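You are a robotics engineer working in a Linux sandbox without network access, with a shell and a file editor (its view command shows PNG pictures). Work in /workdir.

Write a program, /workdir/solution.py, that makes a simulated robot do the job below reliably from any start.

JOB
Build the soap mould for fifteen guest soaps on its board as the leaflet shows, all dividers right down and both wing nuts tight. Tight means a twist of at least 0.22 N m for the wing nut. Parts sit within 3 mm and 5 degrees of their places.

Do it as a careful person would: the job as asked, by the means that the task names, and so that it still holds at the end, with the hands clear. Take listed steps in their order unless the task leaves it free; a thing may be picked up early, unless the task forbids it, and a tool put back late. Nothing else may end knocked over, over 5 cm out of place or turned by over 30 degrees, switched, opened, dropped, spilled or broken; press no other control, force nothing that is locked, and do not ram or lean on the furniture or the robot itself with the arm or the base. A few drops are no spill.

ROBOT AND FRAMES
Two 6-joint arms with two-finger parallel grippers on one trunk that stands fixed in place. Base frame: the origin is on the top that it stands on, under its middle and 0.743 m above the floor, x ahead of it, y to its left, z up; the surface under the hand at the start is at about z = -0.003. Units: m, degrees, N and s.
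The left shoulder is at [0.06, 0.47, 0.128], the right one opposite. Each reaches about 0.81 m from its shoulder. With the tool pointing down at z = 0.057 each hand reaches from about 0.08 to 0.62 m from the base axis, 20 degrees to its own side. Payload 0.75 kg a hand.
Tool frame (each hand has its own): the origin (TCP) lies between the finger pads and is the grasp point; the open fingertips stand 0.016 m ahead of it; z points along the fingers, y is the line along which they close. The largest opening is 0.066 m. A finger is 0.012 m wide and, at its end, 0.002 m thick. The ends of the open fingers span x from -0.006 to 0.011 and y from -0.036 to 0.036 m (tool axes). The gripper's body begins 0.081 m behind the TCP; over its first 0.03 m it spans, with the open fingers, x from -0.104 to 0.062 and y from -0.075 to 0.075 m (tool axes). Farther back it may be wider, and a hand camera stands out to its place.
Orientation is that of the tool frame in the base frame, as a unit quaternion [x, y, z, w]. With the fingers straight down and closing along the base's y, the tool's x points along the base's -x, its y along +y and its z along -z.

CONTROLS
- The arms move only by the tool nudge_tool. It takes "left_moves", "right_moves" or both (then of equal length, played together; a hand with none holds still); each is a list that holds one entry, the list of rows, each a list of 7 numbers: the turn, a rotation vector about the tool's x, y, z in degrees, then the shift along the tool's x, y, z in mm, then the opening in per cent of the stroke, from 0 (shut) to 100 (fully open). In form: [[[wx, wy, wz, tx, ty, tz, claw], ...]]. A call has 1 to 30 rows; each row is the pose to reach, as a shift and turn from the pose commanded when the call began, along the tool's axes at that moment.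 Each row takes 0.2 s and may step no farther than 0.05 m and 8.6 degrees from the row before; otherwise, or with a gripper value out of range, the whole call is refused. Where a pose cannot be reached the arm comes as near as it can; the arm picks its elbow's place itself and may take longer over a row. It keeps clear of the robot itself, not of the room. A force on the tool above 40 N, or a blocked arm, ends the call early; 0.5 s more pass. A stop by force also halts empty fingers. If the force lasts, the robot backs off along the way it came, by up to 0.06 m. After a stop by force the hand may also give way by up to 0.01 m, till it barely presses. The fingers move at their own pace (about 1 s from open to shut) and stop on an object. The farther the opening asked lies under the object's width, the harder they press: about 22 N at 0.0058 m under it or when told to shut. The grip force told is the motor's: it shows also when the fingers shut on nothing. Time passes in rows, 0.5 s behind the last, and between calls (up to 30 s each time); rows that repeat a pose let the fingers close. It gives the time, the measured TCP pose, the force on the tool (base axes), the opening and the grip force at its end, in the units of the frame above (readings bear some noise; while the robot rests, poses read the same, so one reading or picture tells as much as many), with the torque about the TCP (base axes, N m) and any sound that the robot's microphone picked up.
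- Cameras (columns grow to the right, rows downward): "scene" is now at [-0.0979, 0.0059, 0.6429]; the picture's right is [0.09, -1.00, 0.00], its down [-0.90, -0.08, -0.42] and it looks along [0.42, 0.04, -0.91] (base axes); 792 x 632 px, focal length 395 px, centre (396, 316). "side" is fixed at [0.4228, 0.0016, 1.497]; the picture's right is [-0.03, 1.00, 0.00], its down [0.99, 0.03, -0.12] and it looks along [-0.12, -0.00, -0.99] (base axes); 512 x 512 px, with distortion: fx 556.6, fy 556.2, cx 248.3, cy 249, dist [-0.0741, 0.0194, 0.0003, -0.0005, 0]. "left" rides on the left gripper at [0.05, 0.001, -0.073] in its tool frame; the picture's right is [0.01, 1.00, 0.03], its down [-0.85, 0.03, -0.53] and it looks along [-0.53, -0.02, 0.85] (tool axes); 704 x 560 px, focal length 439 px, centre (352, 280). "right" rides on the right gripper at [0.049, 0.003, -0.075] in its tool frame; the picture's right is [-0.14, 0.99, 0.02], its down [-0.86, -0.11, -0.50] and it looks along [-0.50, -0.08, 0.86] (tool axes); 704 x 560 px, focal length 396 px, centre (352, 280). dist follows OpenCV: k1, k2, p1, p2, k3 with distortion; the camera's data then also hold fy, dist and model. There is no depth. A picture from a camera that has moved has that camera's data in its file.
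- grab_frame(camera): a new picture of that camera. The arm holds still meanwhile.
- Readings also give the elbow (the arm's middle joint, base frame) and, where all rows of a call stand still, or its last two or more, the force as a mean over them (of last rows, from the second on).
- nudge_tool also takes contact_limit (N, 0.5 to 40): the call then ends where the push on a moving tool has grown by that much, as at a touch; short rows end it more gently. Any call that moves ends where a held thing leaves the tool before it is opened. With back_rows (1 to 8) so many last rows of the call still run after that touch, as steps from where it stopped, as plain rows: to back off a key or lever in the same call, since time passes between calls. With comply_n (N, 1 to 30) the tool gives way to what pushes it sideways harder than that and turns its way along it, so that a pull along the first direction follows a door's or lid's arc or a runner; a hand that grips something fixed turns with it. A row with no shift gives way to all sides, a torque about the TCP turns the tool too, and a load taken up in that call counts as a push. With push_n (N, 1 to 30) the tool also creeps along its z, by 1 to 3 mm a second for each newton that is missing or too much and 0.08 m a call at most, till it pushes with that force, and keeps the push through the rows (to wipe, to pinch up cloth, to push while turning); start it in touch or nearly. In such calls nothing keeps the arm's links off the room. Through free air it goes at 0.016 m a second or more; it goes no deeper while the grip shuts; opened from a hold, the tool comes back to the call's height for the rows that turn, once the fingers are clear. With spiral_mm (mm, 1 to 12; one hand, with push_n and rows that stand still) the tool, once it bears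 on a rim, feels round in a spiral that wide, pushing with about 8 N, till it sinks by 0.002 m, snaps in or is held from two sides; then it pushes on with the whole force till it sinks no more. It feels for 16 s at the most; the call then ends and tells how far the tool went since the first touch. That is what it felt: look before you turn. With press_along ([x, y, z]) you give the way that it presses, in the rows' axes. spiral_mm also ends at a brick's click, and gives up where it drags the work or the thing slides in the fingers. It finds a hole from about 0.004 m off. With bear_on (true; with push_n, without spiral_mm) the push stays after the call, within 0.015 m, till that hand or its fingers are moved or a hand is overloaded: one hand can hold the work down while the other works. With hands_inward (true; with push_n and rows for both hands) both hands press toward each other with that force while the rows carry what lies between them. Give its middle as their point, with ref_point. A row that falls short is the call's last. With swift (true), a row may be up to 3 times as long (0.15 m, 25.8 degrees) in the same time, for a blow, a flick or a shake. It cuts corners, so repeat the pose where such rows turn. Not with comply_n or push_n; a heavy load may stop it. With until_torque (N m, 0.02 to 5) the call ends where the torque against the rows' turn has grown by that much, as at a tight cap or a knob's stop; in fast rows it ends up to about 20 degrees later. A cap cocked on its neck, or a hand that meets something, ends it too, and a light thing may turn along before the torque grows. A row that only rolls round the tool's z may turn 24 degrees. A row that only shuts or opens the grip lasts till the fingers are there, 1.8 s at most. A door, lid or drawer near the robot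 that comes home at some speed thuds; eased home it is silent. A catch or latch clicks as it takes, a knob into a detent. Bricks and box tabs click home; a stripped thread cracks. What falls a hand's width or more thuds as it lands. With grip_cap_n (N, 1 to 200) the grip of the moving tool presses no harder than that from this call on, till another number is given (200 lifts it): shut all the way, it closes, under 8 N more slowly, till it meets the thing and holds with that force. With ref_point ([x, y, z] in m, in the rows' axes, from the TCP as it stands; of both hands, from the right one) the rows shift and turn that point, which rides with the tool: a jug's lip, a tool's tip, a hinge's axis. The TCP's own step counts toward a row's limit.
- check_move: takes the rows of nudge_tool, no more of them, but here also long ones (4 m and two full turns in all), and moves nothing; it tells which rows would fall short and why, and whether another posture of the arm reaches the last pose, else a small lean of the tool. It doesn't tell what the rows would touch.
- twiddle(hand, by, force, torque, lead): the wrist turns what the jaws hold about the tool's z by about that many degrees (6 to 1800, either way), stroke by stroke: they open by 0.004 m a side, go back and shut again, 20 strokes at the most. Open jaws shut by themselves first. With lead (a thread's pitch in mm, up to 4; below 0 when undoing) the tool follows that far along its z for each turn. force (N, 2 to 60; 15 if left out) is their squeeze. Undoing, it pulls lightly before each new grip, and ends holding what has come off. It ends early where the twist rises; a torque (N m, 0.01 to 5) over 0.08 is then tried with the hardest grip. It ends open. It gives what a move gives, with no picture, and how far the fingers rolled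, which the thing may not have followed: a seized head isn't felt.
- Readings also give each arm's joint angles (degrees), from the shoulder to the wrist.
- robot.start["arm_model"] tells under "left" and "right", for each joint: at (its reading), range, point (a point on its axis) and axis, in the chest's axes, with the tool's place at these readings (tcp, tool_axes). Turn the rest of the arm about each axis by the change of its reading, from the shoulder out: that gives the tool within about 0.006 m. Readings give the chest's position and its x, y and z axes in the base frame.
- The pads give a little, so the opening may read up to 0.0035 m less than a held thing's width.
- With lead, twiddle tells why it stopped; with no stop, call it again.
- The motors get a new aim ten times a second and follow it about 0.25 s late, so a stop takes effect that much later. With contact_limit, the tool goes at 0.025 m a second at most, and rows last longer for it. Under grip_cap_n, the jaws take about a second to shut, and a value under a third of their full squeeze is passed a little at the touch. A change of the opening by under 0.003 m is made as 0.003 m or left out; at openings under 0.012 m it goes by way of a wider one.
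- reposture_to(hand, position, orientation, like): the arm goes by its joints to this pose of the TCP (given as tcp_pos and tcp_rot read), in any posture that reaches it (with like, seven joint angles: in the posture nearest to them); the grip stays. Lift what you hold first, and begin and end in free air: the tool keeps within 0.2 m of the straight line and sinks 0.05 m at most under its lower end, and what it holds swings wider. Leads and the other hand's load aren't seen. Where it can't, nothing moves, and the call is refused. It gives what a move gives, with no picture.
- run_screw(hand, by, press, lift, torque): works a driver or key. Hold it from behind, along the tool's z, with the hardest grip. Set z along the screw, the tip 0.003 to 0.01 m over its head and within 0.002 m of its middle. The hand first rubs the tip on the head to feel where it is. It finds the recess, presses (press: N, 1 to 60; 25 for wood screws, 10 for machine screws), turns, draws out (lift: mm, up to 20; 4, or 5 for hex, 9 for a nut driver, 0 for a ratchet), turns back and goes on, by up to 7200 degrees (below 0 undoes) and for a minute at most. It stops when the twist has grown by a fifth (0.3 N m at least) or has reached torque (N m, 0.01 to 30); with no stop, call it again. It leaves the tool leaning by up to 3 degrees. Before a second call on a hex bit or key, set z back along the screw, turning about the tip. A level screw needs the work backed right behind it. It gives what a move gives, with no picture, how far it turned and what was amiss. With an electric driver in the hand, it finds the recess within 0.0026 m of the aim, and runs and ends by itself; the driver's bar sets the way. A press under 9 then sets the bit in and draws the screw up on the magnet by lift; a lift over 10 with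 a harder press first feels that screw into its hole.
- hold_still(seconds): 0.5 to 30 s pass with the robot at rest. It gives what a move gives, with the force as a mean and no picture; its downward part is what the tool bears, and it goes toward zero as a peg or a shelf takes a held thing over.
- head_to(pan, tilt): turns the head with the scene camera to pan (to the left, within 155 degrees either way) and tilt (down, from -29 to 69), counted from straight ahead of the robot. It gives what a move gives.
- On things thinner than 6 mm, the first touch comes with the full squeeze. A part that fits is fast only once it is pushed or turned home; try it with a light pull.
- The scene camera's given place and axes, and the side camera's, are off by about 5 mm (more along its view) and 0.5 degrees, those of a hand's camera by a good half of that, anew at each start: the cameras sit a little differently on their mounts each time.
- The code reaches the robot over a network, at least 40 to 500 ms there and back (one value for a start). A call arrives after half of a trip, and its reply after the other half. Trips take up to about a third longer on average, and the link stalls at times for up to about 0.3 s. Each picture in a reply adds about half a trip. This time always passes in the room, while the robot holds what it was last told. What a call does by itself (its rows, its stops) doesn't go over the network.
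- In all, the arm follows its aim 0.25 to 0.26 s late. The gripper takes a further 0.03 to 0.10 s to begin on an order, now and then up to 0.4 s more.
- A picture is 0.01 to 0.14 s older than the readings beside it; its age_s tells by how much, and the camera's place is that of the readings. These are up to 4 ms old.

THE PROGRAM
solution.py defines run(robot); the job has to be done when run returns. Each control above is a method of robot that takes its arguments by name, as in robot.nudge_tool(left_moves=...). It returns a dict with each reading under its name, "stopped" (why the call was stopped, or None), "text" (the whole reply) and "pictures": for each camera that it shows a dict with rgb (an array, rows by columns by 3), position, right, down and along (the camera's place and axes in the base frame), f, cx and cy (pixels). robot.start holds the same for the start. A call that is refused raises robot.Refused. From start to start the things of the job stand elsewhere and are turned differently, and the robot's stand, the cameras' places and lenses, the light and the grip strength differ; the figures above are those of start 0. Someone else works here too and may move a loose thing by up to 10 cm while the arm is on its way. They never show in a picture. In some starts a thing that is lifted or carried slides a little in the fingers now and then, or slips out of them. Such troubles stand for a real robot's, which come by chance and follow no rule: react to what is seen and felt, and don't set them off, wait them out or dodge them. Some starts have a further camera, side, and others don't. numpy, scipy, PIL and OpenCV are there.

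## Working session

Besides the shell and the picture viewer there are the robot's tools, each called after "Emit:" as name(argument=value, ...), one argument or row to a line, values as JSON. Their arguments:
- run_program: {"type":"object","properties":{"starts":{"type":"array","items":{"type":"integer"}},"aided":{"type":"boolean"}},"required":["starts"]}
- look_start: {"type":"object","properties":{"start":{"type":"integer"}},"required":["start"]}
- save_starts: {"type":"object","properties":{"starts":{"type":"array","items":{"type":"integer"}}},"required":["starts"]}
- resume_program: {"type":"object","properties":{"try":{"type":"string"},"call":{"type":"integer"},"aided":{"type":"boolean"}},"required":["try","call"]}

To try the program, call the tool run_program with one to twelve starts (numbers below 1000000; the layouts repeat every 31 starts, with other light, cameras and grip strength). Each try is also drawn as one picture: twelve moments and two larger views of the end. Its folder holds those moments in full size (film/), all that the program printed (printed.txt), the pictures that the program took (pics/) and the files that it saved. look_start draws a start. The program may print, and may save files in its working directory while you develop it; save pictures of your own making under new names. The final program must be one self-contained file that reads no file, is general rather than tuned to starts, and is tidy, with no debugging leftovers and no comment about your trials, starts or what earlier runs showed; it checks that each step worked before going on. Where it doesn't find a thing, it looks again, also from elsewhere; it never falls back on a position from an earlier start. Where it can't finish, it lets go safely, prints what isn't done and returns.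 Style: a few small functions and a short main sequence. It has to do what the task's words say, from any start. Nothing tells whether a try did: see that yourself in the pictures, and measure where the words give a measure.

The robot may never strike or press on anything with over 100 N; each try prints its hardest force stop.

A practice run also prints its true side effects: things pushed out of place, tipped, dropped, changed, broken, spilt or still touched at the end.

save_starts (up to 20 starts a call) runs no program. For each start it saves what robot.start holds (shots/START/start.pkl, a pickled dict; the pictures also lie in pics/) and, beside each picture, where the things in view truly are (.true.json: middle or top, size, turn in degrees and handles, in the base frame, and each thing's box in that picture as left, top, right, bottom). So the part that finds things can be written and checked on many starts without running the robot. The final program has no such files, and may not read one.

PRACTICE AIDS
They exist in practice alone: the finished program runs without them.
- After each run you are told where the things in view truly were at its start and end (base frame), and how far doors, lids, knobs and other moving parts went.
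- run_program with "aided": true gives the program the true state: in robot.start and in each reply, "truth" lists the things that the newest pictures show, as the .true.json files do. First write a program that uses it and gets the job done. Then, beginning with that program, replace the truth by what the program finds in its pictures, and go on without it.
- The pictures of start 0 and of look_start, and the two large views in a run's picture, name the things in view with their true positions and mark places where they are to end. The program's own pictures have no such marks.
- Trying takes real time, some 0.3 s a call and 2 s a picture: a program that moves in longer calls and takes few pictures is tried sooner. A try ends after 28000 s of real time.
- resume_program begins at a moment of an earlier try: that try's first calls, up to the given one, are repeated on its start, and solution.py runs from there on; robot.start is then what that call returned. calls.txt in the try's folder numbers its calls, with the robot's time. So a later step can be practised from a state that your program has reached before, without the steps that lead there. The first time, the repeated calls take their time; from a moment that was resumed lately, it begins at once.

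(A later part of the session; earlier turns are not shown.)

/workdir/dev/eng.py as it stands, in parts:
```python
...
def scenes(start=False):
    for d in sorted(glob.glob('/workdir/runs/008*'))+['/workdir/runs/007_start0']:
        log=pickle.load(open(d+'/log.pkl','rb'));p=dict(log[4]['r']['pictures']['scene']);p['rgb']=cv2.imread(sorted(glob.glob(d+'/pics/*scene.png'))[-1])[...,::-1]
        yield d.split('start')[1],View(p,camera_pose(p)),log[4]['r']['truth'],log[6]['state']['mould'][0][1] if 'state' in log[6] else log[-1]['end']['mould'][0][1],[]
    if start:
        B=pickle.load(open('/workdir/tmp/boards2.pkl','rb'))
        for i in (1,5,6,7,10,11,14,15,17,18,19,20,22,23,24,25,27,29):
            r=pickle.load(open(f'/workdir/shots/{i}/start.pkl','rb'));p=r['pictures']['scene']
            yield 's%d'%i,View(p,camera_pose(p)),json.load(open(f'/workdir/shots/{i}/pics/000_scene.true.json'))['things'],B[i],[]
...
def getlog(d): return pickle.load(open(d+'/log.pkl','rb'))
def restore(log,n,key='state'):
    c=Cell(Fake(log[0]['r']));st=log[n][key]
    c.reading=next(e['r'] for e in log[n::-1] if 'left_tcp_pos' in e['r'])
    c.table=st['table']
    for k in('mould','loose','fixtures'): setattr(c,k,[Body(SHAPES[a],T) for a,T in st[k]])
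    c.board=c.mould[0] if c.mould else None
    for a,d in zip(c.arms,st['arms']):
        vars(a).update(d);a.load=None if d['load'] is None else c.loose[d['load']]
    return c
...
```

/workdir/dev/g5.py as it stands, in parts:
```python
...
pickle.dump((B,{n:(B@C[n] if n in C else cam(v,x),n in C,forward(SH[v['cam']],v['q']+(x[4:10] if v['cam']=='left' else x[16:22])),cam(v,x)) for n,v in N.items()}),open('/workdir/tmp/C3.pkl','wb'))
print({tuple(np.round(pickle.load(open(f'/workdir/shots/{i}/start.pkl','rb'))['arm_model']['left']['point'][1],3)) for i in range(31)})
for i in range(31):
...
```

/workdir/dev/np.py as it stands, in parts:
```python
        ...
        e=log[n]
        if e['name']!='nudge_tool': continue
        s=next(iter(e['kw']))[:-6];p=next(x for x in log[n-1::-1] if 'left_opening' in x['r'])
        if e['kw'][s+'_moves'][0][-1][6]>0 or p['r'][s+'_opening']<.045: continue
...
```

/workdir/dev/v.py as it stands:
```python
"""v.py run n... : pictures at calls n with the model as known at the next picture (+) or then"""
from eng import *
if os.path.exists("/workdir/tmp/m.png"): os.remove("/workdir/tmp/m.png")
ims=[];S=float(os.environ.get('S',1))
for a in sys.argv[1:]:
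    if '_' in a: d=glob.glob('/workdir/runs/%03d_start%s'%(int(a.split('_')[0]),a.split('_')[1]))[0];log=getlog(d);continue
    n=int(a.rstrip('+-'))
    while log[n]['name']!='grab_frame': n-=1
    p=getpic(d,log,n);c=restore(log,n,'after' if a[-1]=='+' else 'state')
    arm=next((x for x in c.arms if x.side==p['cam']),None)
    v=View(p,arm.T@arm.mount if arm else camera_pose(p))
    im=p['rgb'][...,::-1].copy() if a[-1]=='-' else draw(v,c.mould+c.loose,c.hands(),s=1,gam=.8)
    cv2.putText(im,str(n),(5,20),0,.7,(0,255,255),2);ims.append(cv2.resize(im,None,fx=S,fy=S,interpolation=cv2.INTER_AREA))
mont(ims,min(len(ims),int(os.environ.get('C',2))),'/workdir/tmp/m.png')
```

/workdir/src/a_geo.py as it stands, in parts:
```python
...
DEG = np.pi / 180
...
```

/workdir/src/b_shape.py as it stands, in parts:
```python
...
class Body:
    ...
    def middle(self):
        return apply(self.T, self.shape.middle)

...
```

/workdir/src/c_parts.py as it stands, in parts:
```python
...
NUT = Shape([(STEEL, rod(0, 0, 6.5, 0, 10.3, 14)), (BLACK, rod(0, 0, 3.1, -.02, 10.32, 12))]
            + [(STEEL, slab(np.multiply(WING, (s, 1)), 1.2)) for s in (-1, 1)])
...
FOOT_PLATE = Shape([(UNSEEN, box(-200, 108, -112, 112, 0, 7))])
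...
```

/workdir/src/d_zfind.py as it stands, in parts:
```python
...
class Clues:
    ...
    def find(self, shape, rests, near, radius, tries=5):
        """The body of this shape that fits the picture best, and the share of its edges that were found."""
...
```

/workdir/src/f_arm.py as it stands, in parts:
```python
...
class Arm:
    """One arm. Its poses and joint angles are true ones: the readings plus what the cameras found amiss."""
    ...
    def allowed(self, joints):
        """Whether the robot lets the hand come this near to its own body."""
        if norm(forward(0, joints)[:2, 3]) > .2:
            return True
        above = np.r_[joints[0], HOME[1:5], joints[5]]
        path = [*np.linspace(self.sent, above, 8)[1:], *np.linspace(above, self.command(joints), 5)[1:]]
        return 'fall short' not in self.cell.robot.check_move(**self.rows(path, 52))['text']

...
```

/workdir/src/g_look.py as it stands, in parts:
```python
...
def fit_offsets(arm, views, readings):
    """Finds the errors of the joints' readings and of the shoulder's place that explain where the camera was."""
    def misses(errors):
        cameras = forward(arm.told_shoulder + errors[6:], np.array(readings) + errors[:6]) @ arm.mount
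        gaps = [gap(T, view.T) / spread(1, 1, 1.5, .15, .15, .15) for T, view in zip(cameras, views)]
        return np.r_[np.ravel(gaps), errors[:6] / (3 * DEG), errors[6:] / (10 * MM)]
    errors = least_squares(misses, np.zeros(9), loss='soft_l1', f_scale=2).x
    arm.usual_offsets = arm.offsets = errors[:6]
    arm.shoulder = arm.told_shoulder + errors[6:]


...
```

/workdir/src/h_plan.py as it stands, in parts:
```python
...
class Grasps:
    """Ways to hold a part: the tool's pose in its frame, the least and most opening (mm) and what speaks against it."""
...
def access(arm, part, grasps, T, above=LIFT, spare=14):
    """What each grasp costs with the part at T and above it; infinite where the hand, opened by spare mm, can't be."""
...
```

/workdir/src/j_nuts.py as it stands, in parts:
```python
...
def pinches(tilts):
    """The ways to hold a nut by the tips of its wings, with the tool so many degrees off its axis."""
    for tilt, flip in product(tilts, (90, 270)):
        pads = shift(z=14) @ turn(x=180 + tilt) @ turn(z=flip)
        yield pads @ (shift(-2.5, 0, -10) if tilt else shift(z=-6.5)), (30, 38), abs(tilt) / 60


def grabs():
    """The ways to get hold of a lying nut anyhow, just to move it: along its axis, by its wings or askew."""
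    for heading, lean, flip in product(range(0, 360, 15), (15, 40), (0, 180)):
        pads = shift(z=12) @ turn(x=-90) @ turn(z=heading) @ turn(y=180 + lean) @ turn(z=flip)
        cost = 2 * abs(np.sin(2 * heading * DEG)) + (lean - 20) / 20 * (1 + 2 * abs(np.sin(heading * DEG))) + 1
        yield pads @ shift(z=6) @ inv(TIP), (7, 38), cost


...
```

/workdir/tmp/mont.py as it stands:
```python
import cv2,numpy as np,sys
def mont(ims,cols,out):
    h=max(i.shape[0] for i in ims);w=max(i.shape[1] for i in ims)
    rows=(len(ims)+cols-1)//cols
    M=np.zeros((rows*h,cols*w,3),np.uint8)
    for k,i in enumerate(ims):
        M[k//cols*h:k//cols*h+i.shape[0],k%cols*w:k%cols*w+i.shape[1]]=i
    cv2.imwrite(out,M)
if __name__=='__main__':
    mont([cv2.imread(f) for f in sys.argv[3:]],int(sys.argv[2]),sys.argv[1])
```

Emit:
run_program(
  starts=[33,38,39,40,41,42,43,44,50,52],
  aided=true,
)

```text
start 33: the program ran to its end; ended at 3116 s after 1287 calls; force stops 0; side effects: none; picture: runs/036_start33/film.png
truly, at the start (base frame, m): long wall middle [0.389, 0.291, 0.014], turned -18.0 degrees; end wall middle [0.435, 0.091, 0.014], turned 130.0 degrees; long wall middle [0.438, 0.379, 0.014], turned -5.0 degrees; end wall middle [0.449, -0.057, 0.014], turned 14.0 degrees; long divider middle [0.317, -0.122, 0.022], turned -2.0 degrees; long divider middle [0.316, -0.158, 0.022], turned -2.0 degrees; short divider middle [0.315, -0.194, 0.022], turned -2.0 degrees; short divider middle [0.314, -0.23, 0.022], turned -2.0 degrees; short divider middle [0.313, -0.266, 0.022], turned -2.0 degrees; short divider middle [0.312, -0.302, 0.022], turned -2.0 degrees; clamp bar middle [0.405, 0.426, 0.002], turned -91.0 degrees; clamp bar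 middle [0.437, 0.547, 0.002], turned -5.0 degrees; wing nut middle [0.196, 0.5, -0.001], turned 35.0 degrees; wing nut middle [0.181, 0.554, -0.001], turned -29.0 degrees; leaflet middle [0.638, 0.092, 0.125], turned -91.0 degrees; cornflower jar middle [0.64, -0.301, 0.048], turned -124.0 degrees
truly, at the end (base frame, m): long wall middle [0.365, 0.101, 0.03], turned -92.0 degrees; end wall middle [0.302, 0.215, 0.03], turned -2.0 degrees; long wall middle [0.232, 0.105, 0.03], turned 88.0 degrees; end wall middle [0.295, -0.009, 0.03], turned 178.0 degrees; long divider middle [0.318, 0.103, 0.034], turned -92.0 degrees; long divider middle [0.279, 0.104, 0.034], turned -92.0 degrees; short divider middle [0.301, 0.168, 0.034], turned -3.0 degrees; short divider middle [0.3, 0.125, 0.034], turned 178.0 degrees; short divider middle [0.298, 0.081, 0.034], turned -2.0 degrees; short divider middle [0.297, 0.039, 0.034], turned -2.0 degrees; clamp bar middle [0.295, -0.023, 0.054], turned 88.0 degrees; clamp bar middle [0.303, 0.23, 0.054], turned -92.0 degrees; wing nut middle [0.295, -0.023, 0.075], turned -47.0 degrees; wing nut middle [0.302, 0.23, 0.075], turned 137.0 degrees
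The mould is built and both wing nuts are tight.

start 38: the program ran to its end; ended at 2996 s after 1278 calls; force stops 0; side effects: none; picture: runs/036_start38/film.png
truly, at the start (base frame, m): long wall middle [0.461, 0.114, 0.016], turned 83.0 degrees; end wall middle [0.534, 0.208, 0.016], turned -86.0 degrees; long wall middle [0.272, 0.335, 0.016], turned 0.0 degrees; end wall middle [0.439, -0.144, 0.016], turned -2.0 degrees; long divider middle [0.324, -0.183, 0.024], turned -5.0 degrees; long divider middle [0.321, -0.219, 0.024], turned -5.0 degrees; short divider middle [0.319, -0.255, 0.024], turned -5.0 degrees; short divider middle [0.316, -0.291, 0.024], turned -5.0 degrees; short divider middle [0.313, -0.327, 0.024], turned -5.0 degrees; short divider middle [0.31, -0.363, 0.024], turned -5.0 degrees; clamp bar middle [0.465, 0.372, 0.004], turned -96.0 degrees; clamp bar middle [0.42, 0.495, 0.004], turned 83.0 degrees; wing nut middle [0.313, 0.246, 0.001], turned 117.0 degrees; wing nut middle [0.294, 0.389, 0.001], turned -117.0 degrees; cornflower jar middle [0.61, -0.411, 0.05], turned -65.0 degrees; leaflet middle [0.654, 0.051, 0.127], turned -95.0 degrees
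truly, at the end (base frame, m): long wall middle [0.383, 0.037, 0.032], turned -94.0 degrees; end wall middle [0.326, 0.154, 0.032], turned -5.0 degrees; long wall middle [0.252, 0.048, 0.032], turned 85.0 degrees; end wall middle [0.309, -0.069, 0.032], turned 175.0 degrees; long divider middle [0.337, 0.041, 0.036], turned 85.0 degrees; long divider middle [0.298, 0.044, 0.036], turned -95.0 degrees; short divider middle [0.323, 0.107, 0.037], turned -4.0 degrees; short divider middle [0.319, 0.064, 0.036], turned -5.0 degrees; short divider middle [0.316, 0.021, 0.036], turned -5.0 degrees; short divider middle [0.313, -0.022, 0.036], turned 175.0 degrees; clamp bar middle [0.308, -0.084, 0.056], turned 85.0 degrees; clamp bar middle [0.328, 0.169, 0.056], turned -94.0 degrees; wing nut middle [0.307, -0.084, 0.077], turned 121.0 degrees; wing nut middle [0.327, 0.169, 0.077], turned 143.0 degrees; cornflower jar middle [0.61, -0.411, 0.05], turned -65.0 degrees; soap flake jar middle [0.645, -0.527, 0.05], turned -65.0 degrees
The mould is built and both wing nuts are tight.

start 39: the program ran to its end; ended at 2268 s after 890 calls; force stops 0; side effects: none; picture: runs/036_start39/film.png
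truly, at the start (base frame, m): long wall middle [0.294, 0.273, 0.015], turned 13.0 degrees; end wall middle [0.441, 0.117, 0.015], turned -139.0 degrees; long wall middle [0.346, 0.348, 0.015], turned -176.0 degrees; end wall middle [0.462, -0.081, 0.015], turned 46.0 degrees; long divider middle [0.351, -0.163, 0.023], turned 8.0 degrees; long divider middle [0.356, -0.199, 0.023], turned 8.0 degrees; short divider middle [0.361, -0.235, 0.023], turned 8.0 degrees; short divider middle [0.371, -0.27, 0.023], turned 9.0 degrees; short divider middle [0.372, -0.306, 0.023], turned 8.0 degrees; short divider middle [0.377, -0.342, 0.023], turned 8.0 degrees; clamp bar middle [0.373, 0.412, 0.003], turned -69.0 degrees; clamp bar middle [0.297, 0.485, 0.003], turned -89.0 degrees; wing nut middle [0.098, 0.346, -0.001], turned 50.0 degrees; wing nut middle [0.25, 0.406, -0.001], turned 42.0 degrees; leaflet middle [0.625, 0.103, 0.125], turned -82.0 degrees; cornflower jar middle [0.669, -0.292, 0.049], turned -126.0 degrees
truly, at the end (base frame, m): long wall middle [0.36, 0.066, 0.031], turned -82.0 degrees; end wall middle [0.279, 0.167, 0.031], turned 8.0 degrees; long wall middle [0.229, 0.047, 0.031], turned 98.0 degrees; end wall middle [0.311, -0.054, 0.031], turned -172.0 degrees; long divider middle [0.314, 0.059, 0.035], turned 98.0 degrees; long divider middle [0.276, 0.054, 0.035], turned 98.0 degrees; short divider middle [0.286, 0.121, 0.035], turned -172.0 degrees; short divider middle [0.292, 0.078, 0.035], turned 8.0 degrees; short divider middle [0.298, 0.035, 0.035], turned -172.0 degrees; short divider middle [0.305, -0.007, 0.035], turned -172.0 degrees; clamp bar middle [0.313, -0.07, 0.055], turned 98.0 degrees; clamp bar middle [0.276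, 0.182, 0.055], turned -82.0 degrees; wing nut middle [0.098, 0.346, -0.001], turned 50.0 degrees; wing nut middle [0.142, 0.386, -0.001], turned 154.0 degrees
Given up: no hand can get at the wing nut.
Not done: wing nut, wing nut

start 40: the program ran to its end; ended at 2666 s after 1280 calls; force stops 2, the hardest at 40 N; side effects: none; picture: runs/036_start40/film.png
truly, at the start (base frame, m): long wall middle [0.219, 0.333, 0.021], turned 14.0 degrees; end wall middle [0.455, -0.127, 0.021], turned -114.0 degrees; long wall middle [0.459, 0.105, 0.021], turned -1.0 degrees; end wall middle [0.379, -0.341, 0.021], turned 32.0 degrees; long divider middle [0.301, -0.399, 0.028], turned -7.0 degrees; long divider middle [0.296, -0.434, 0.028], turned -7.0 degrees; short divider middle [0.292, -0.47, 0.028], turned -7.0 degrees; short divider middle [0.288, -0.506, 0.028], turned -7.0 degrees; short divider middle [0.283, -0.541, 0.028], turned -7.0 degrees; short divider middle [0.279, -0.577, 0.028], turned -7.0 degrees; clamp bar middle [0.407, 0.158, 0.009], turned -94.0 degrees; clamp bar middle [0.438, 0.236, 0.009], turned 107.0 degrees; wing nut middle [0.261, 0.043, 0.005], turned -151.0 degrees; wing nut middle [0.261, 0.186, 0.005], turned 108.0 degrees; leaflet middle [0.614, -0.235, 0.131], turned -96.0 degrees
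truly, at the end (base frame, m): long wall middle [0.238, -0.164, 0.037], turned 83.0 degrees; end wall middle [0.318, -0.06, 0.037], turned -7.0 degrees; long wall middle [0.369, -0.18, 0.037], turned -97.0 degrees; end wall middle [0.29, -0.283, 0.037], turned 173.0 degrees; long divider middle [0.323, -0.174, 0.04], turned -97.0 degrees; long divider middle [0.285, -0.169, 0.04], turned 83.0 degrees; short divider middle [0.312, -0.108, 0.04], turned -7.0 degrees; short divider middle [0.307, -0.15, 0.04], turned -8.0 degrees; short divider middle [0.301, -0.193, 0.04], turned -7.0 degrees; short divider middle [0.296, -0.236, 0.04], turned -7.0 degrees; clamp bar middle [0.287, -0.298, 0.061], turned -97.0 degrees; clamp bar middle [0.319, -0.046, 0.061], turned 83.0 degrees; wing nut middle [0.288, -0.298, 0.082], turned 129.0 degrees; wing nut middle [0.319, -0.046, 0.082], turned -47.0 degrees; cornflower jar middle [0.562, -0.61, 0.055], turned -92.0 degrees; leaflet middle [0.614, -0.235, 0.131], turned -96.0 degrees
The mould is built and both wing nuts are tight.

start 41: the program ran to its end; ended at 2696 s after 1174 calls; force stops 0; side effects: none; picture: runs/036_start41/film.png
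truly, at the start (base frame, m): long wall middle [0.334, 0.17, 0.02], turned 11.0 degrees; end wall middle [0.497, 0.011, 0.02], turned -86.0 degrees; long wall middle [0.514, 0.262, 0.02], turned -5.0 degrees; end wall middle [0.494, -0.179, 0.02], turned 129.0 degrees; long divider middle [0.376, -0.261, 0.027], turned 4.0 degrees; long divider middle [0.379, -0.297, 0.027], turned 4.0 degrees; short divider middle [0.381, -0.333, 0.027], turned 4.0 degrees; short divider middle [0.384, -0.369, 0.027], turned 4.0 degrees; short divider middle [0.381, -0.403, 0.027], turned 4.0 degrees; short divider middle [0.389, -0.441, 0.027], turned 4.0 degrees; clamp bar middle [0.325, 0.458, 0.008], turned 98.0 degrees; clamp bar middle [0.364, 0.366, 0.008], turned -75.0 degrees; wing nut middle [0.09, 0.272, 0.004], turned -72.0 degrees; wing nut middle [0.331, 0.226, 0.004], turned 69.0 degrees; leaflet middle [0.641, -0.075, 0.13], turned -84.0 degrees
truly, at the end (base frame, m): long wall middle [0.402, -0.033, 0.036], turned -86.0 degrees; end wall middle [0.329, 0.074, 0.036], turned 4.0 degrees; long wall middle [0.27, -0.042, 0.036], turned 94.0 degrees; end wall middle [0.344, -0.149, 0.036], turned -176.0 degrees; long divider middle [0.356, -0.036, 0.039], turned -86.0 degrees; long divider middle [0.317, -0.039, 0.039], turned 94.0 degrees; short divider middle [0.332, 0.027, 0.039], turned -177.0 degrees; short divider middle [0.335, -0.016, 0.039], turned 3.0 degrees; short divider middle [0.338, -0.059, 0.039], turned 3.0 degrees; short divider middle [0.341, -0.102, 0.039], turned 4.0 degrees; clamp bar middle [0.327, 0.089, 0.06], turned -88.0 degrees; clamp bar middle [0.345, -0.164, 0.06], turned -86.0 degrees; wing nut middle [0.327, 0.088, 0.08],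 turned -33.0 degrees; wing nut middle [0.345, -0.165, 0.08], turned 149.0 degrees
The mould is built and both wing nuts are tight.

start 42: the program ran to its end; ended at 2571 s after 1158 calls; force stops 0; side effects: none; picture: runs/036_start42/film.png
truly, at the start (base frame, m): long wall middle [0.397, 0.214, 0.015], turned -5.0 degrees; end wall middle [0.47, -0.168, 0.015], turned 99.0 degrees; long wall middle [0.315, 0.278, 0.015], turned -7.0 degrees; end wall middle [0.491, 0.053, 0.015], turned 81.0 degrees; long divider middle [0.33, -0.229, 0.022], turned -6.0 degrees; long divider middle [0.327, -0.265, 0.022], turned -6.0 degrees; short divider middle [0.323, -0.301, 0.022], turned -6.0 degrees; short divider middle [0.319, -0.336, 0.022], turned -6.0 degrees; short divider middle [0.315, -0.372, 0.022], turned -6.0 degrees; short divider middle [0.311, -0.408, 0.022], turned -6.0 degrees; clamp bar middle [0.543, 0.325, 0.003], turned -101.0 degrees; clamp bar middle [0.46, 0.461, 0.003], turned -169.0 degrees; wing nut middle [0.285, 0.392, -0.001], turned 130.0 degrees; wing nut middle [0.336, 0.452, -0.001], turned 141.0 degrees; leaflet middle [0.669, -0.029, 0.125], turned -99.0 degrees
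truly, at the end (base frame, m): long wall middle [0.395, -0.009, 0.031], turned -96.0 degrees; end wall middle [0.318, -0.114, 0.031], turned 174.0 degrees; long wall middle [0.264, 0.005, 0.031], turned 84.0 degrees; end wall middle [0.342, 0.109, 0.031], turned -6.0 degrees; long divider middle [0.35, -0.004, 0.034], turned 84.0 degrees; long divider middle [0.311, 0.0, 0.034], turned -96.0 degrees; short divider middle [0.337, 0.062, 0.036], turned -6.0 degrees; short divider middle [0.332, 0.019, 0.034], turned -7.0 degrees; short divider middle [0.328, -0.023, 0.034], turned 173.0 degrees; short divider middle [0.323, -0.066, 0.034], turned -7.0 degrees; clamp bar middle [0.317, -0.129, 0.055], turned 84.0 degrees; clamp bar middle [0.342, 0.124, 0.055], turned 84.0 degrees; wing nut middle [0.343, 0.124, 0.075], turned -45.0 degrees; wing nut middle [0.316, -0.129, 0.075], turned 150.0 degrees; cornflower jar middle [0.6, -0.453, 0.049], turned -124.0 degrees; soap flake jar middle [0.651, -0.569, 0.049], turned -96.0 degrees
The mould is built and both wing nuts are tight.

start 43: the program ran to its end; ended at 739 s after 245 calls; force stops 0; side effects: none; picture: runs/036_start43/film.png
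truly, at the start (base frame, m): long wall middle [0.304, 0.228, 0.015], turned 12.0 degrees; end wall middle [0.418, 0.086, 0.015], turned 97.0 degrees; long wall middle [0.325, 0.297, 0.015], turned 7.0 degrees; end wall middle [0.482, -0.096, 0.015], turned 71.0 degrees; long divider middle [0.384, -0.204, 0.023], turned 8.0 degrees; long divider middle [0.389, -0.24, 0.023], turned 8.0 degrees; short divider middle [0.394, -0.275, 0.023], turned 8.0 degrees; short divider middle [0.399, -0.311, 0.023], turned 8.0 degrees; short divider middle [0.405, -0.346, 0.023], turned 8.0 degrees; short divider middle [0.41, -0.382, 0.023], turned 8.0 degrees; clamp bar middle [0.303, 0.354, 0.003], turned -85.0 degrees; clamp bar middle [0.322, 0.472, 0.003], turned 61.0 degrees; wing nut middle [0.059, 0.241, 0.0], turned -13.0 degrees; wing nut middle [0.069, 0.338, 0.0], turned 102.0 degrees; leaflet middle [0.684, -0.012, 0.125], turned -81.0 degrees
truly, at the end (base frame, m): long wall middle [0.391, 0.025, 0.031], turned -82.0 degrees; end wall middle [0.418, 0.086, 0.015], turned 97.0 degrees; long wall middle [0.261, 0.006, 0.031], turned 99.0 degrees; end wall middle [0.31, 0.126, 0.031], turned 8.0 degrees; long divider middle [0.384, -0.204, 0.023], turned 8.0 degrees; long divider middle [0.389, -0.24, 0.023], turned 8.0 degrees; short divider middle [0.394, -0.275, 0.023], turned 8.0 degrees; short divider middle [0.399, -0.311, 0.023], turned 8.0 degrees; short divider middle [0.405, -0.346, 0.023], turned 8.0 degrees; short divider middle [0.41, -0.382, 0.023], turned 8.0 degrees; clamp bar middle [0.303, 0.354, 0.003], turned -85.0 degrees; clamp bar middle [0.322, 0.472, 0.003], turned 61.0 degrees; wing nut middle [0.059, 0.241, 0.0], turned -13.0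 degrees; wing nut middle [0.069, 0.338, 0.0], turned 102.0 degrees
Given up: no hand can bring the end wall to its place.
Not done: end wall, long divider, long divider, short divider, short divider, short divider, short divider, clamp bar, clamp bar, wing nut, wing nut

start 44: the program ran to its end; ended at 2698 s after 1178 calls; force stops 0; side effects: none; picture: runs/036_start44/film.png
truly, at the start (base frame, m): long wall middle [0.223, 0.179, 0.02], turned 21.0 degrees; end wall middle [0.557, -0.254, 0.02], turned -59.0 degrees; long wall middle [0.225, 0.237, 0.02], turned -164.0 degrees; end wall middle [0.426, 0.03, 0.02], turned -89.0 degrees; long divider middle [0.375, -0.244, 0.028], turned 14.0 degrees; long divider middle [0.383, -0.279, 0.028], turned 14.0 degrees; short divider middle [0.392, -0.314, 0.028], turned 14.0 degrees; short divider middle [0.401, -0.349, 0.028], turned 14.0 degrees; short divider middle [0.384, -0.391, 0.028], turned 14.0 degrees; short divider middle [0.418, -0.418, 0.028], turned 14.0 degrees; clamp bar middle [-0.012, 0.256, 0.008], turned 167.0 degrees; clamp bar middle [0.376, 0.406, 0.008], turned -48.0 degrees; wing nut middle [0.169, 0.33, 0.004], turned -174.0 degrees; wing nut middle [0.051, 0.257, 0.004], turned -79.0 degrees; leaflet middle [0.628, 0.052, 0.13], turned -75.0 degrees
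truly, at the end (base frame, m): long wall middle [0.36, -0.015, 0.036], turned -76.0 degrees; end wall middle [0.324, -0.14, 0.036], turned -166.0 degrees; long wall middle [0.231, -0.048, 0.036], turned 104.0 degrees; end wall middle [0.269, 0.078, 0.036], turned 14.0 degrees; long divider middle [0.315, -0.026, 0.04], turned 104.0 degrees; long divider middle [0.278, -0.036, 0.04], turned -76.0 degrees; short divider middle [0.281, 0.032, 0.04], turned -166.0 degrees; short divider middle [0.291, -0.01, 0.04], turned 14.0 degrees; short divider middle [0.302, -0.052, 0.04], turned 14.0 degrees; short divider middle [0.312, -0.093, 0.04], turned 14.0 degrees; clamp bar middle [0.326, -0.155, 0.06], turned -75.0 degrees; clamp bar middle [0.265, 0.091, 0.06], turned 104.0 degrees; wing nut middle [0.327, -0.155, 0.081], turned 2.0 degrees; wing nut middle [0.265, 0.092, 0.081], turned -18.0 degrees
The mould is built and both wing nuts are tight.

start 50: the program ran to its end; ended at 2574 s after 1197 calls; force stops 0; side effects: none; picture: runs/036_start50/film.png
truly, at the start (base frame, m): long wall middle [0.312, 0.259, 0.017], turned -9.0 degrees; end wall middle [0.467, -0.022, 0.017], turned -73.0 degrees; long wall middle [0.443, 0.277, 0.017], turned -21.0 degrees; end wall middle [0.433, -0.147, 0.017], turned -15.0 degrees; long divider middle [0.292, -0.192, 0.024], turned -9.0 degrees; long divider middle [0.263, -0.223, 0.024], turned -10.0 degrees; short divider middle [0.281, -0.263, 0.024], turned -9.0 degrees; short divider middle [0.275, -0.299, 0.024], turned -9.0 degrees; short divider middle [0.269, -0.334, 0.024], turned -9.0 degrees; short divider middle [0.263, -0.37, 0.024], turned -9.0 degrees; clamp bar middle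 [0.469, 0.353, 0.005], turned -100.0 degrees; clamp bar middle [0.541, 0.514, 0.005], turned 43.0 degrees; wing nut middle [0.184, 0.398, 0.001], turned -167.0 degrees; wing nut middle [0.325, 0.413, 0.001], turned 25.0 degrees; leaflet middle [0.63, -0.102, 0.127], turned -101.0 degrees; cornflower jar middle [0.566, -0.441, 0.051], turned -147.0 degrees
truly, at the end (base frame, m): long wall middle [0.369, 0.023, 0.033], turned -99.0 degrees; end wall middle [0.321, 0.145, 0.033], turned -9.0 degrees; long wall middle [0.239, 0.045, 0.033], turned 81.0 degrees; end wall middle [0.286, -0.077, 0.033], turned 171.0 degrees; long divider middle [0.323, 0.031, 0.036], turned -99.0 degrees; long divider middle [0.285, 0.038, 0.036], turned -99.0 degrees; short divider middle [0.314, 0.098, 0.036], turned -10.0 degrees; short divider middle [0.307, 0.056, 0.036], turned 170.0 degrees; short divider middle [0.301, 0.013, 0.036], turned -9.0 degrees; short divider middle [0.294, -0.029, 0.037], turned 171.0 degrees; clamp bar middle [0.284, -0.092, 0.056], turned 81.0 degrees; clamp bar middle [0.324, 0.16, 0.056], turned -99.0 degrees; wing nut middle [0.283, -0.091, 0.077], turned -48.0 degrees; wing nut middle [0.324, 0.159, 0.077], turned 136.0 degrees; cornflower jar middle [0.566, -0.441, 0.051], turned -147.0 degrees; soap flake jar middle [0.594, -0.566, 0.051], turned -174.0 degrees
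The mould is built and both wing nuts are tight.

start 52: the program ran to its end; ended at 2893 s after 1170 calls; force stops 0; side effects: none; picture: runs/036_start52/film.png
truly, at the start (base frame, m): long wall middle [0.227, 0.249, 0.016], turned 6.0 degrees; end wall middle [0.387, 0.113, 0.016], turned -97.0 degrees; long wall middle [0.35, 0.322, 0.016], turned -168.0 degrees; end wall middle [0.433, 0.147, 0.016], turned -78.0 degrees; long divider middle [0.329, -0.195, 0.024], turned 6.0 degrees; long divider middle [0.329, -0.231, 0.024], turned 6.0 degrees; short divider middle [0.333, -0.266, 0.024], turned 6.0 degrees; short divider middle [0.337, -0.302, 0.024], turned 6.0 degrees; short divider middle [0.34, -0.338, 0.024], turned 6.0 degrees; short divider middle [0.344, -0.374, 0.024], turned 6.0 degrees; clamp bar middle [0.416, 0.395, 0.004], turned 106.0 degrees; clamp bar middle [0.261, 0.505, 0.004], turned 19.0 degrees; wing nut middle [0.063, 0.337, 0.001], turned 5.0 degrees; wing nut middle [0.196, 0.373, 0.001], turned 47.0 degrees; leaflet middle [0.597, 0.088, 0.127], turned -82.0 degrees
truly, at the end (base frame, m): long wall middle [0.341, 0.034, 0.032], turned -84.0 degrees; end wall middle [0.263, 0.138, 0.032], turned 6.0 degrees; long wall middle [0.21, 0.019, 0.032], turned 96.0 degrees; end wall middle [0.288, -0.085, 0.032], turned -174.0 degrees; long divider middle [0.295, 0.029, 0.036], turned -84.0 degrees; long divider middle [0.256, 0.025, 0.036], turned -84.0 degrees; short divider middle [0.268, 0.091, 0.036], turned 7.0 degrees; short divider middle [0.273, 0.049, 0.036], turned -174.0 degrees; short divider middle [0.278, 0.006, 0.036], turned -174.0 degrees; short divider middle [0.283, -0.037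, 0.036], turned -174.0 degrees; clamp bar middle [0.29, -0.1, 0.056], turned 97.0 degrees; clamp bar middle [0.261, 0.153, 0.056], turned -84.0 degrees; wing nut middle [0.261, 0.152, 0.077], turned -30.0 degrees; wing nut middle [0.289, -0.1, 0.077], turned 126.0 degrees
The mould is built and both wing nuts are tight.
```

```bash
cd /workdir; for d in runs/036*; do echo "== ${d#*start}"; grep -E "TROUBLE|LETDOWN" $d/notes.txt | sed 's/TROUBLE //; s/stopped in row [0-9]* //' | cut -c1-62 | awk '{k=$4$5$6$7; if (k==p) next; p=k; print}' | tr '\n' ';'; echo; done; grep -h LEFT runs/036_start42/notes.txt | sed -n 5,10p
```

```text
== 33
755: LETDOWN [331.2 360.2 3.6];
== 38
438: insert 1 the part has not stayed down in its place;442: insert 2 the part is no longer in the hand;1015: fetch 1 a pose was out of reach;
== 39
392: insert 1 the part is not seen in the fingers;460: insert 2 the part has not stayed down in its place;465: insert 3 the part is no longer in the hand;785: fetch 1 no hand can get at the wing nut;802: fetch 2 a pose was out of reach;832: fetch 4 (left hand): the held thing left the tool; the co;839: LETDOWN [122.4 77.7 25.0];865: fetch 5 no hand can get at the wing nut;
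== 40
90: insert 1 (left hand): the force on the tool passed its lim;
== 41
412: insert 1 the part has not stayed down in its place;416: insert 2 the part is no longer in the hand;
== 42
682: fetch 1 (left hand): the held thing left the tool; the co;
== 43
135: fetch 1 no hand can bring the end wall to its place;
== 44

== 50

== 52

299: LEFT 35/9 25/7 15/6 3/11 -0/10 .91 [-.35 -.63]
368: LEFT no 35/10 25/12 17/5 7/5 0/16 .92 [-.04 -.12]
417: LEFT 45/-2[.40 .43] 31/5 24/9 12/12 1/11 .94 [1.2 1.0]
472: LEFT 37/11 28/8 22/12 14/15 13/12[.06 .08] -1/15 .92 [-.39 -.53]
518: LEFT 43/2 31/7 25/8 8/11 0/17 .95 [-.14 -.22]
564: LEFT 39/6 31/4 21/7 11/10 -0/7 .94 [-.28 .13]
```

```bash
cd /workdir && for x in 38:438 39:460 41:412; do grep -A3 -E "^${x#*:}: LEFT" <(grep LEFT runs/036_start${x%:*}/notes.txt) | head -2 | cut -c1-260; done; grep -h LEFT runs/036*/notes.txt | sed -E 's/.*\[(\S+) (\S+)\]$/\1 \2/' | awk '{m=$1>$2?$1:$2; print m+0}' | sort -g | tail -22 | tr '\n' ' '; echo; grep -B1 -A3 "force on the tool" runs/036_start40/notes.txt | grep -v STOPPED | cut -c1-100; grep -h -B1 "not seen" runs/036_start39/notes.txt | cut -c1-100
```

```text
438: LEFT 37/9 29/9 19/11 12/6 3/10 3/22[-.43 .92] 3/17[-.85 .83] 3/15[-.31 .65] 3/18[-.33 .77] 2/13[.03 .51] 2/16[-.14 .42] .91 [2.9 2.0]
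465: LEFT 1/9[-.68 .51] .95 [1.2 1.3]
460: LEFT 42/12 32/12 21/13 11/10 8/20 7/27[2.3 -2.1] 7/22[1.5 -1.9] 8/19[.05 -2.2] 7/26[2.2 -1.6] 7/24[1.7 -1.7] 7/20[1.7 -1.7] .61 [7.4 7.8]
491: LEFT 2/11 1/18[-1.9 1.3] .85 [-.50 -.30]
412: LEFT 46/-8 32/10 29/-2 25/15 25/2[.81 2.8] 25/15[1.2 2.9] 25/-6[-1.3 1.8] 25/8[1.1 3.0] 24/28[1.2 2.9] 24/4[.70 1.5] .90 [23.6 24.3]
444: LEFT 22/2[-.83 .50] 9/7 -0/11 .94 [.06 -.18]
0.47 0.52 0.52 0.57 0.6 0.62 0.66 0.69 0.71 0.76 0.79 0.8 0.89 1 1.1 1.2 1.3 1.4 1.5 2.9 7.8 24.3 
59: PLAN long wall [[left .01 45]] 
90: TROUBLE insert 1 stopped in row 4 (left hand): the force on the tool passed its limit at 40 N (t
145: LEFT 10/4 .85 [-.52 -.10]
146: DONE long wall
199: PLAN long wall [[left .00 30]] 
392: regrip [.07 .24 .13] [2.4 .02 14.0 .46 -1.8 .20]
392: TROUBLE insert 1 the part is not seen in the fingers
```

```bash
cd /workdir/dev && sed -n '/^78[0-9]:/,/^866/p' ../runs/036_start39/notes.txt | grep -v STOPPED | cut -c1-80; python3 - <<'E'
from eng import *
import re
for r,a,b in (('036_start39',778,833),('036_start38',1010,1016)):
    log=getlog('/workdir/runs/'+r)
    for n in range(a,b):
        e=log[n];t=e['r'].get('text','')
        if 'out of reach' in t or 'fall short' in t: print(n,e['name'],e['r'].get('left_tcp_pos'),e['r'].get('left_joint angles'),t[:230].replace('\n',' '))
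        elif r[-1]=='9' and n>824 and e['name']=='nudge_tool': print(n,e['r']['left_tcp_pos'],e['r']['left_opening'],e['r']['left_force'])
E
S=.6 C=2 python3 v.py 36_39 785- 865-
```

```text
780: DONE clamp bar
785: TROUBLE fetch 1 no hand can get at the wing nut
790: PLAN wing nut [[left -.00 75]] [120.0 80.0 -7.3]
802: TROUBLE fetch 2 a pose was out of reach
817: PLAN wing nut [[left -.00 75]] [120.0 80.0 -7.3]
830: TROUBLE fetch 3 a pose was out of reach
832: TROUBLE fetch 4 stopped in row 30 (left hand): the held thing left the tool
839: best_fit 0
839: LETDOWN [122.4 77.7 25.0]
843: find 0 None None
845: find 0 None None
847: find 0 None None
849: find .75 [49.7 34.9 3.0] [.00 .00 1.0]
853: find .60 [9.7 52.6 2.8] [.00 .00 1.0]
857: find .69 [316.0 221.2 2.5] [.00 .00 1.0]
860: find .58 [224.2 -51.0 2.8] [.00 .00 1.0]
863: find 1.0 [94.3 352.4 -1.3] [.76 -.65 .00]
865: TROUBLE fetch 5 no hand can get at the wing nut
869: TROUBLE fetch 6 no hand can get at the wing nut
873: TROUBLE fetch 7 no hand can get at the wing nut
878: TROUBLE fetch 8 no hand can get at the wing nut
883: TROUBLE fetch 9 no hand can get at the wing nut
888: TROUBLE fetch 10 no hand can get at the wing nut
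890: wall 2832 cpu 267 clock 2268.3
790 check_move None None left hand would fall short: row 6, 7, 8, 9, 10, 11 (row 6: joint 6 at its end (1 is at the shoulder); short by 0.006 m and 64.0 degrees; another posture of the arm reaches the last pose)
802 nudge_tool [0.0908, 0.0617, 0.0354] [108.0, 18.5, 0.0, 125.8, -81.0, 51.8, 139.6] clock: 1933.7 left_tcp_pos: [0.0908, 0.0617, 0.0354] left_tcp_rot: [0.246, 0.852, -0.162, 0.433] left_force: [-0.7, -2.6, 4.5] left_moment: [0.03, -0.03, 0.12] left_opening: 0.0343 left_grip_force: 32.9 left_joint angles: [108.0, 
825 [0.1359, 0.1079, 0.006] 0.0515 [-4.4, 16.2, 5.3]
826 [0.136, 0.1067, 0.006] 0.0335 [-2.6, 11.1, 4.7]
827 [0.1369, 0.1071, 0.07] 0.0335 [0.7, 0.9, -9.5]
828 [0.0878, 0.0516, 0.1144] 0.0335 [2.2, -1.0, 3.9]
829 [0.0895, 0.0598, 0.0458] 0.0335 [-2.2, -2.2, 5.0]
830 nudge_tool [0.0897, 0.0609, 0.0353] [107.9, 18.3, 0.0, 125.8, -80.9, 51.2, 139.5] clock: 2026.7 left_tcp_pos: [0.0897, 0.0609, 0.0353] left_tcp_rot: [0.247, 0.853, -0.164, 0.429] left_force: [-1.8, -3.7, 5.4] left_moment: [0.03, -0.19, 0.24] left_opening: 0.0335 left_grip_force: 33.1 left_joint angles: [107.9, 
832 [0.3577, 0.3493, 0.2498] 0.0 [3.0, -1.6, 2.6]
1015 nudge_tool [0.2823, 0.3914, 0.0235] [19.4, -16.1, 0.0, 152.4, 0.1, 27.8, 170.4] clock: 2422.6 left_tcp_pos: [0.2823, 0.3914, 0.0235] left_tcp_rot: [0.959, -0.247, 0.137, 0.013] left_force: [0.4, 2.4, 8.7] left_moment: [0.12, 0.37, 0.02] left_opening: 0.0522 left_grip_force: 0.0 left_joint angles: [19.4, -16.1
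```

View /workdir/tmp/m.png

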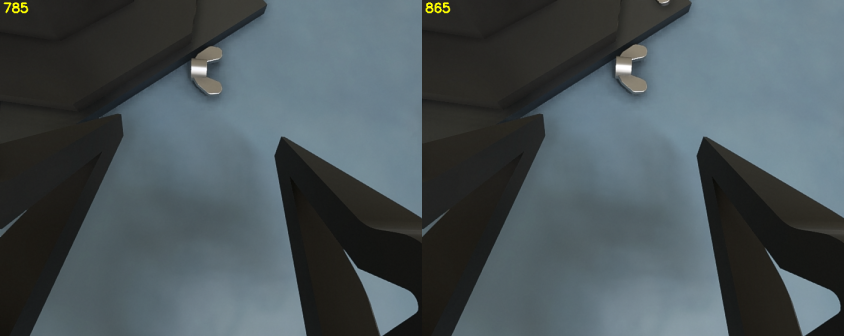

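```bash
cd /workdir/dev && python3 - <<'E'
from eng import *
log=getlog('/workdir/runs/036_start38');m=log[0]['r']['arm_model']['left']
print([j['range'] for j in m['joints']] if isinstance(m,dict) and 'joints' in m else str(m)[:300])
t=log[1015]['r']['text'];i=t.find('out of reach');print(t[i-80:i+160])
log=getlog('/workdir/runs/036_start39');t=log[802]['r']['text'];i=t.find('out of reach');print(t[i-80:i+160])
O=[]
for d in glob.glob('/workdir/runs/036*'):
    O+=[a['usual_offsets']/DEG for a in getlog(d)[-1]['end']['arms']]
print(abs(np.array(O)).max(0))
c=restore(log,785,'after');arm=c.arms[0];nut=min((b for b in c.loose if b.shape is NUT),key=lambda b:b.middle[0]);Arm.allowed=lambda s,j:True
c.fixtures=[b for b in c.fixtures if b.shape is not FOOT_PLATE]
for G in (Grasps(pinches([-75])),Grasps(grabs())):
    x=access(arm,nut,G,nut.T)+G.costs;print([(int(k),round(float(x[k]),1)) for k in np.flatnonzero(np.isfinite(x))])
E
```

```text
{'at': [61.59, 31.18, 0.0, 32.85, -0.04, 116.67, 61.44], 'range': [[-175.0, 175.0], [-104.0, 70.0], [0.0, 0.0], [2.0, 178.0], [-175.0, 175.0], [-105.0, 126.0], [-175.0, 175.0]], 'point': [[0.06, 0.47, -0.048], [0.06, 0.47, 0.0], [0.06, 0.47, 0.0], [0.1582, 0.2886, 0.2259], [0.2437, 0.1304, 0.3134], 
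.1, 0.0, 152.4, 0.1, 27.8, 170.4]
left_elbow: [0.0359, 0.479, 0.4331]
left hand out of reach, approached as far as the arm can: row 5 (row 5: the arm would meet the robot's body; short by 0.006 m and 0.0 degrees)
right_tcp_pos: [0.3024, -0.
 0.0, 125.8, -81.0, 51.8, 139.6]
left_elbow: [0.0131, 0.3261, 0.3941]
left hand out of reach, approached as far as the arm can: row 4 (row 4: the arm would meet the robot's body; short by 0.006 m and 0.0 degrees)
right_tcp_pos: [0.3068, -0.
[1.72 0.5  0.68 5.86 3.11 4.3 ]
[(1, 1.5)]
[(46, 3.7), (47, 4.1), (48, 1.1), (49, 1.3), (50, 2.1), (51, 2.7), (52, 1.8), (54, 3.6), (55, 4.5), (56, 2.4), (58, 4.8), (60, 2.6), (62, 5.5), (64, 2.2), (68, 1.4), (72, 0.4), (74, 4.6), (75, 5.0), (76, 1.6), (77, 1.8), (78, 5.0), (79, 5.6), (80, 2.7), (81, 3.5), (82, 5.6), (83, 6.0), (86, 6.2), (87, 6.6)]
```

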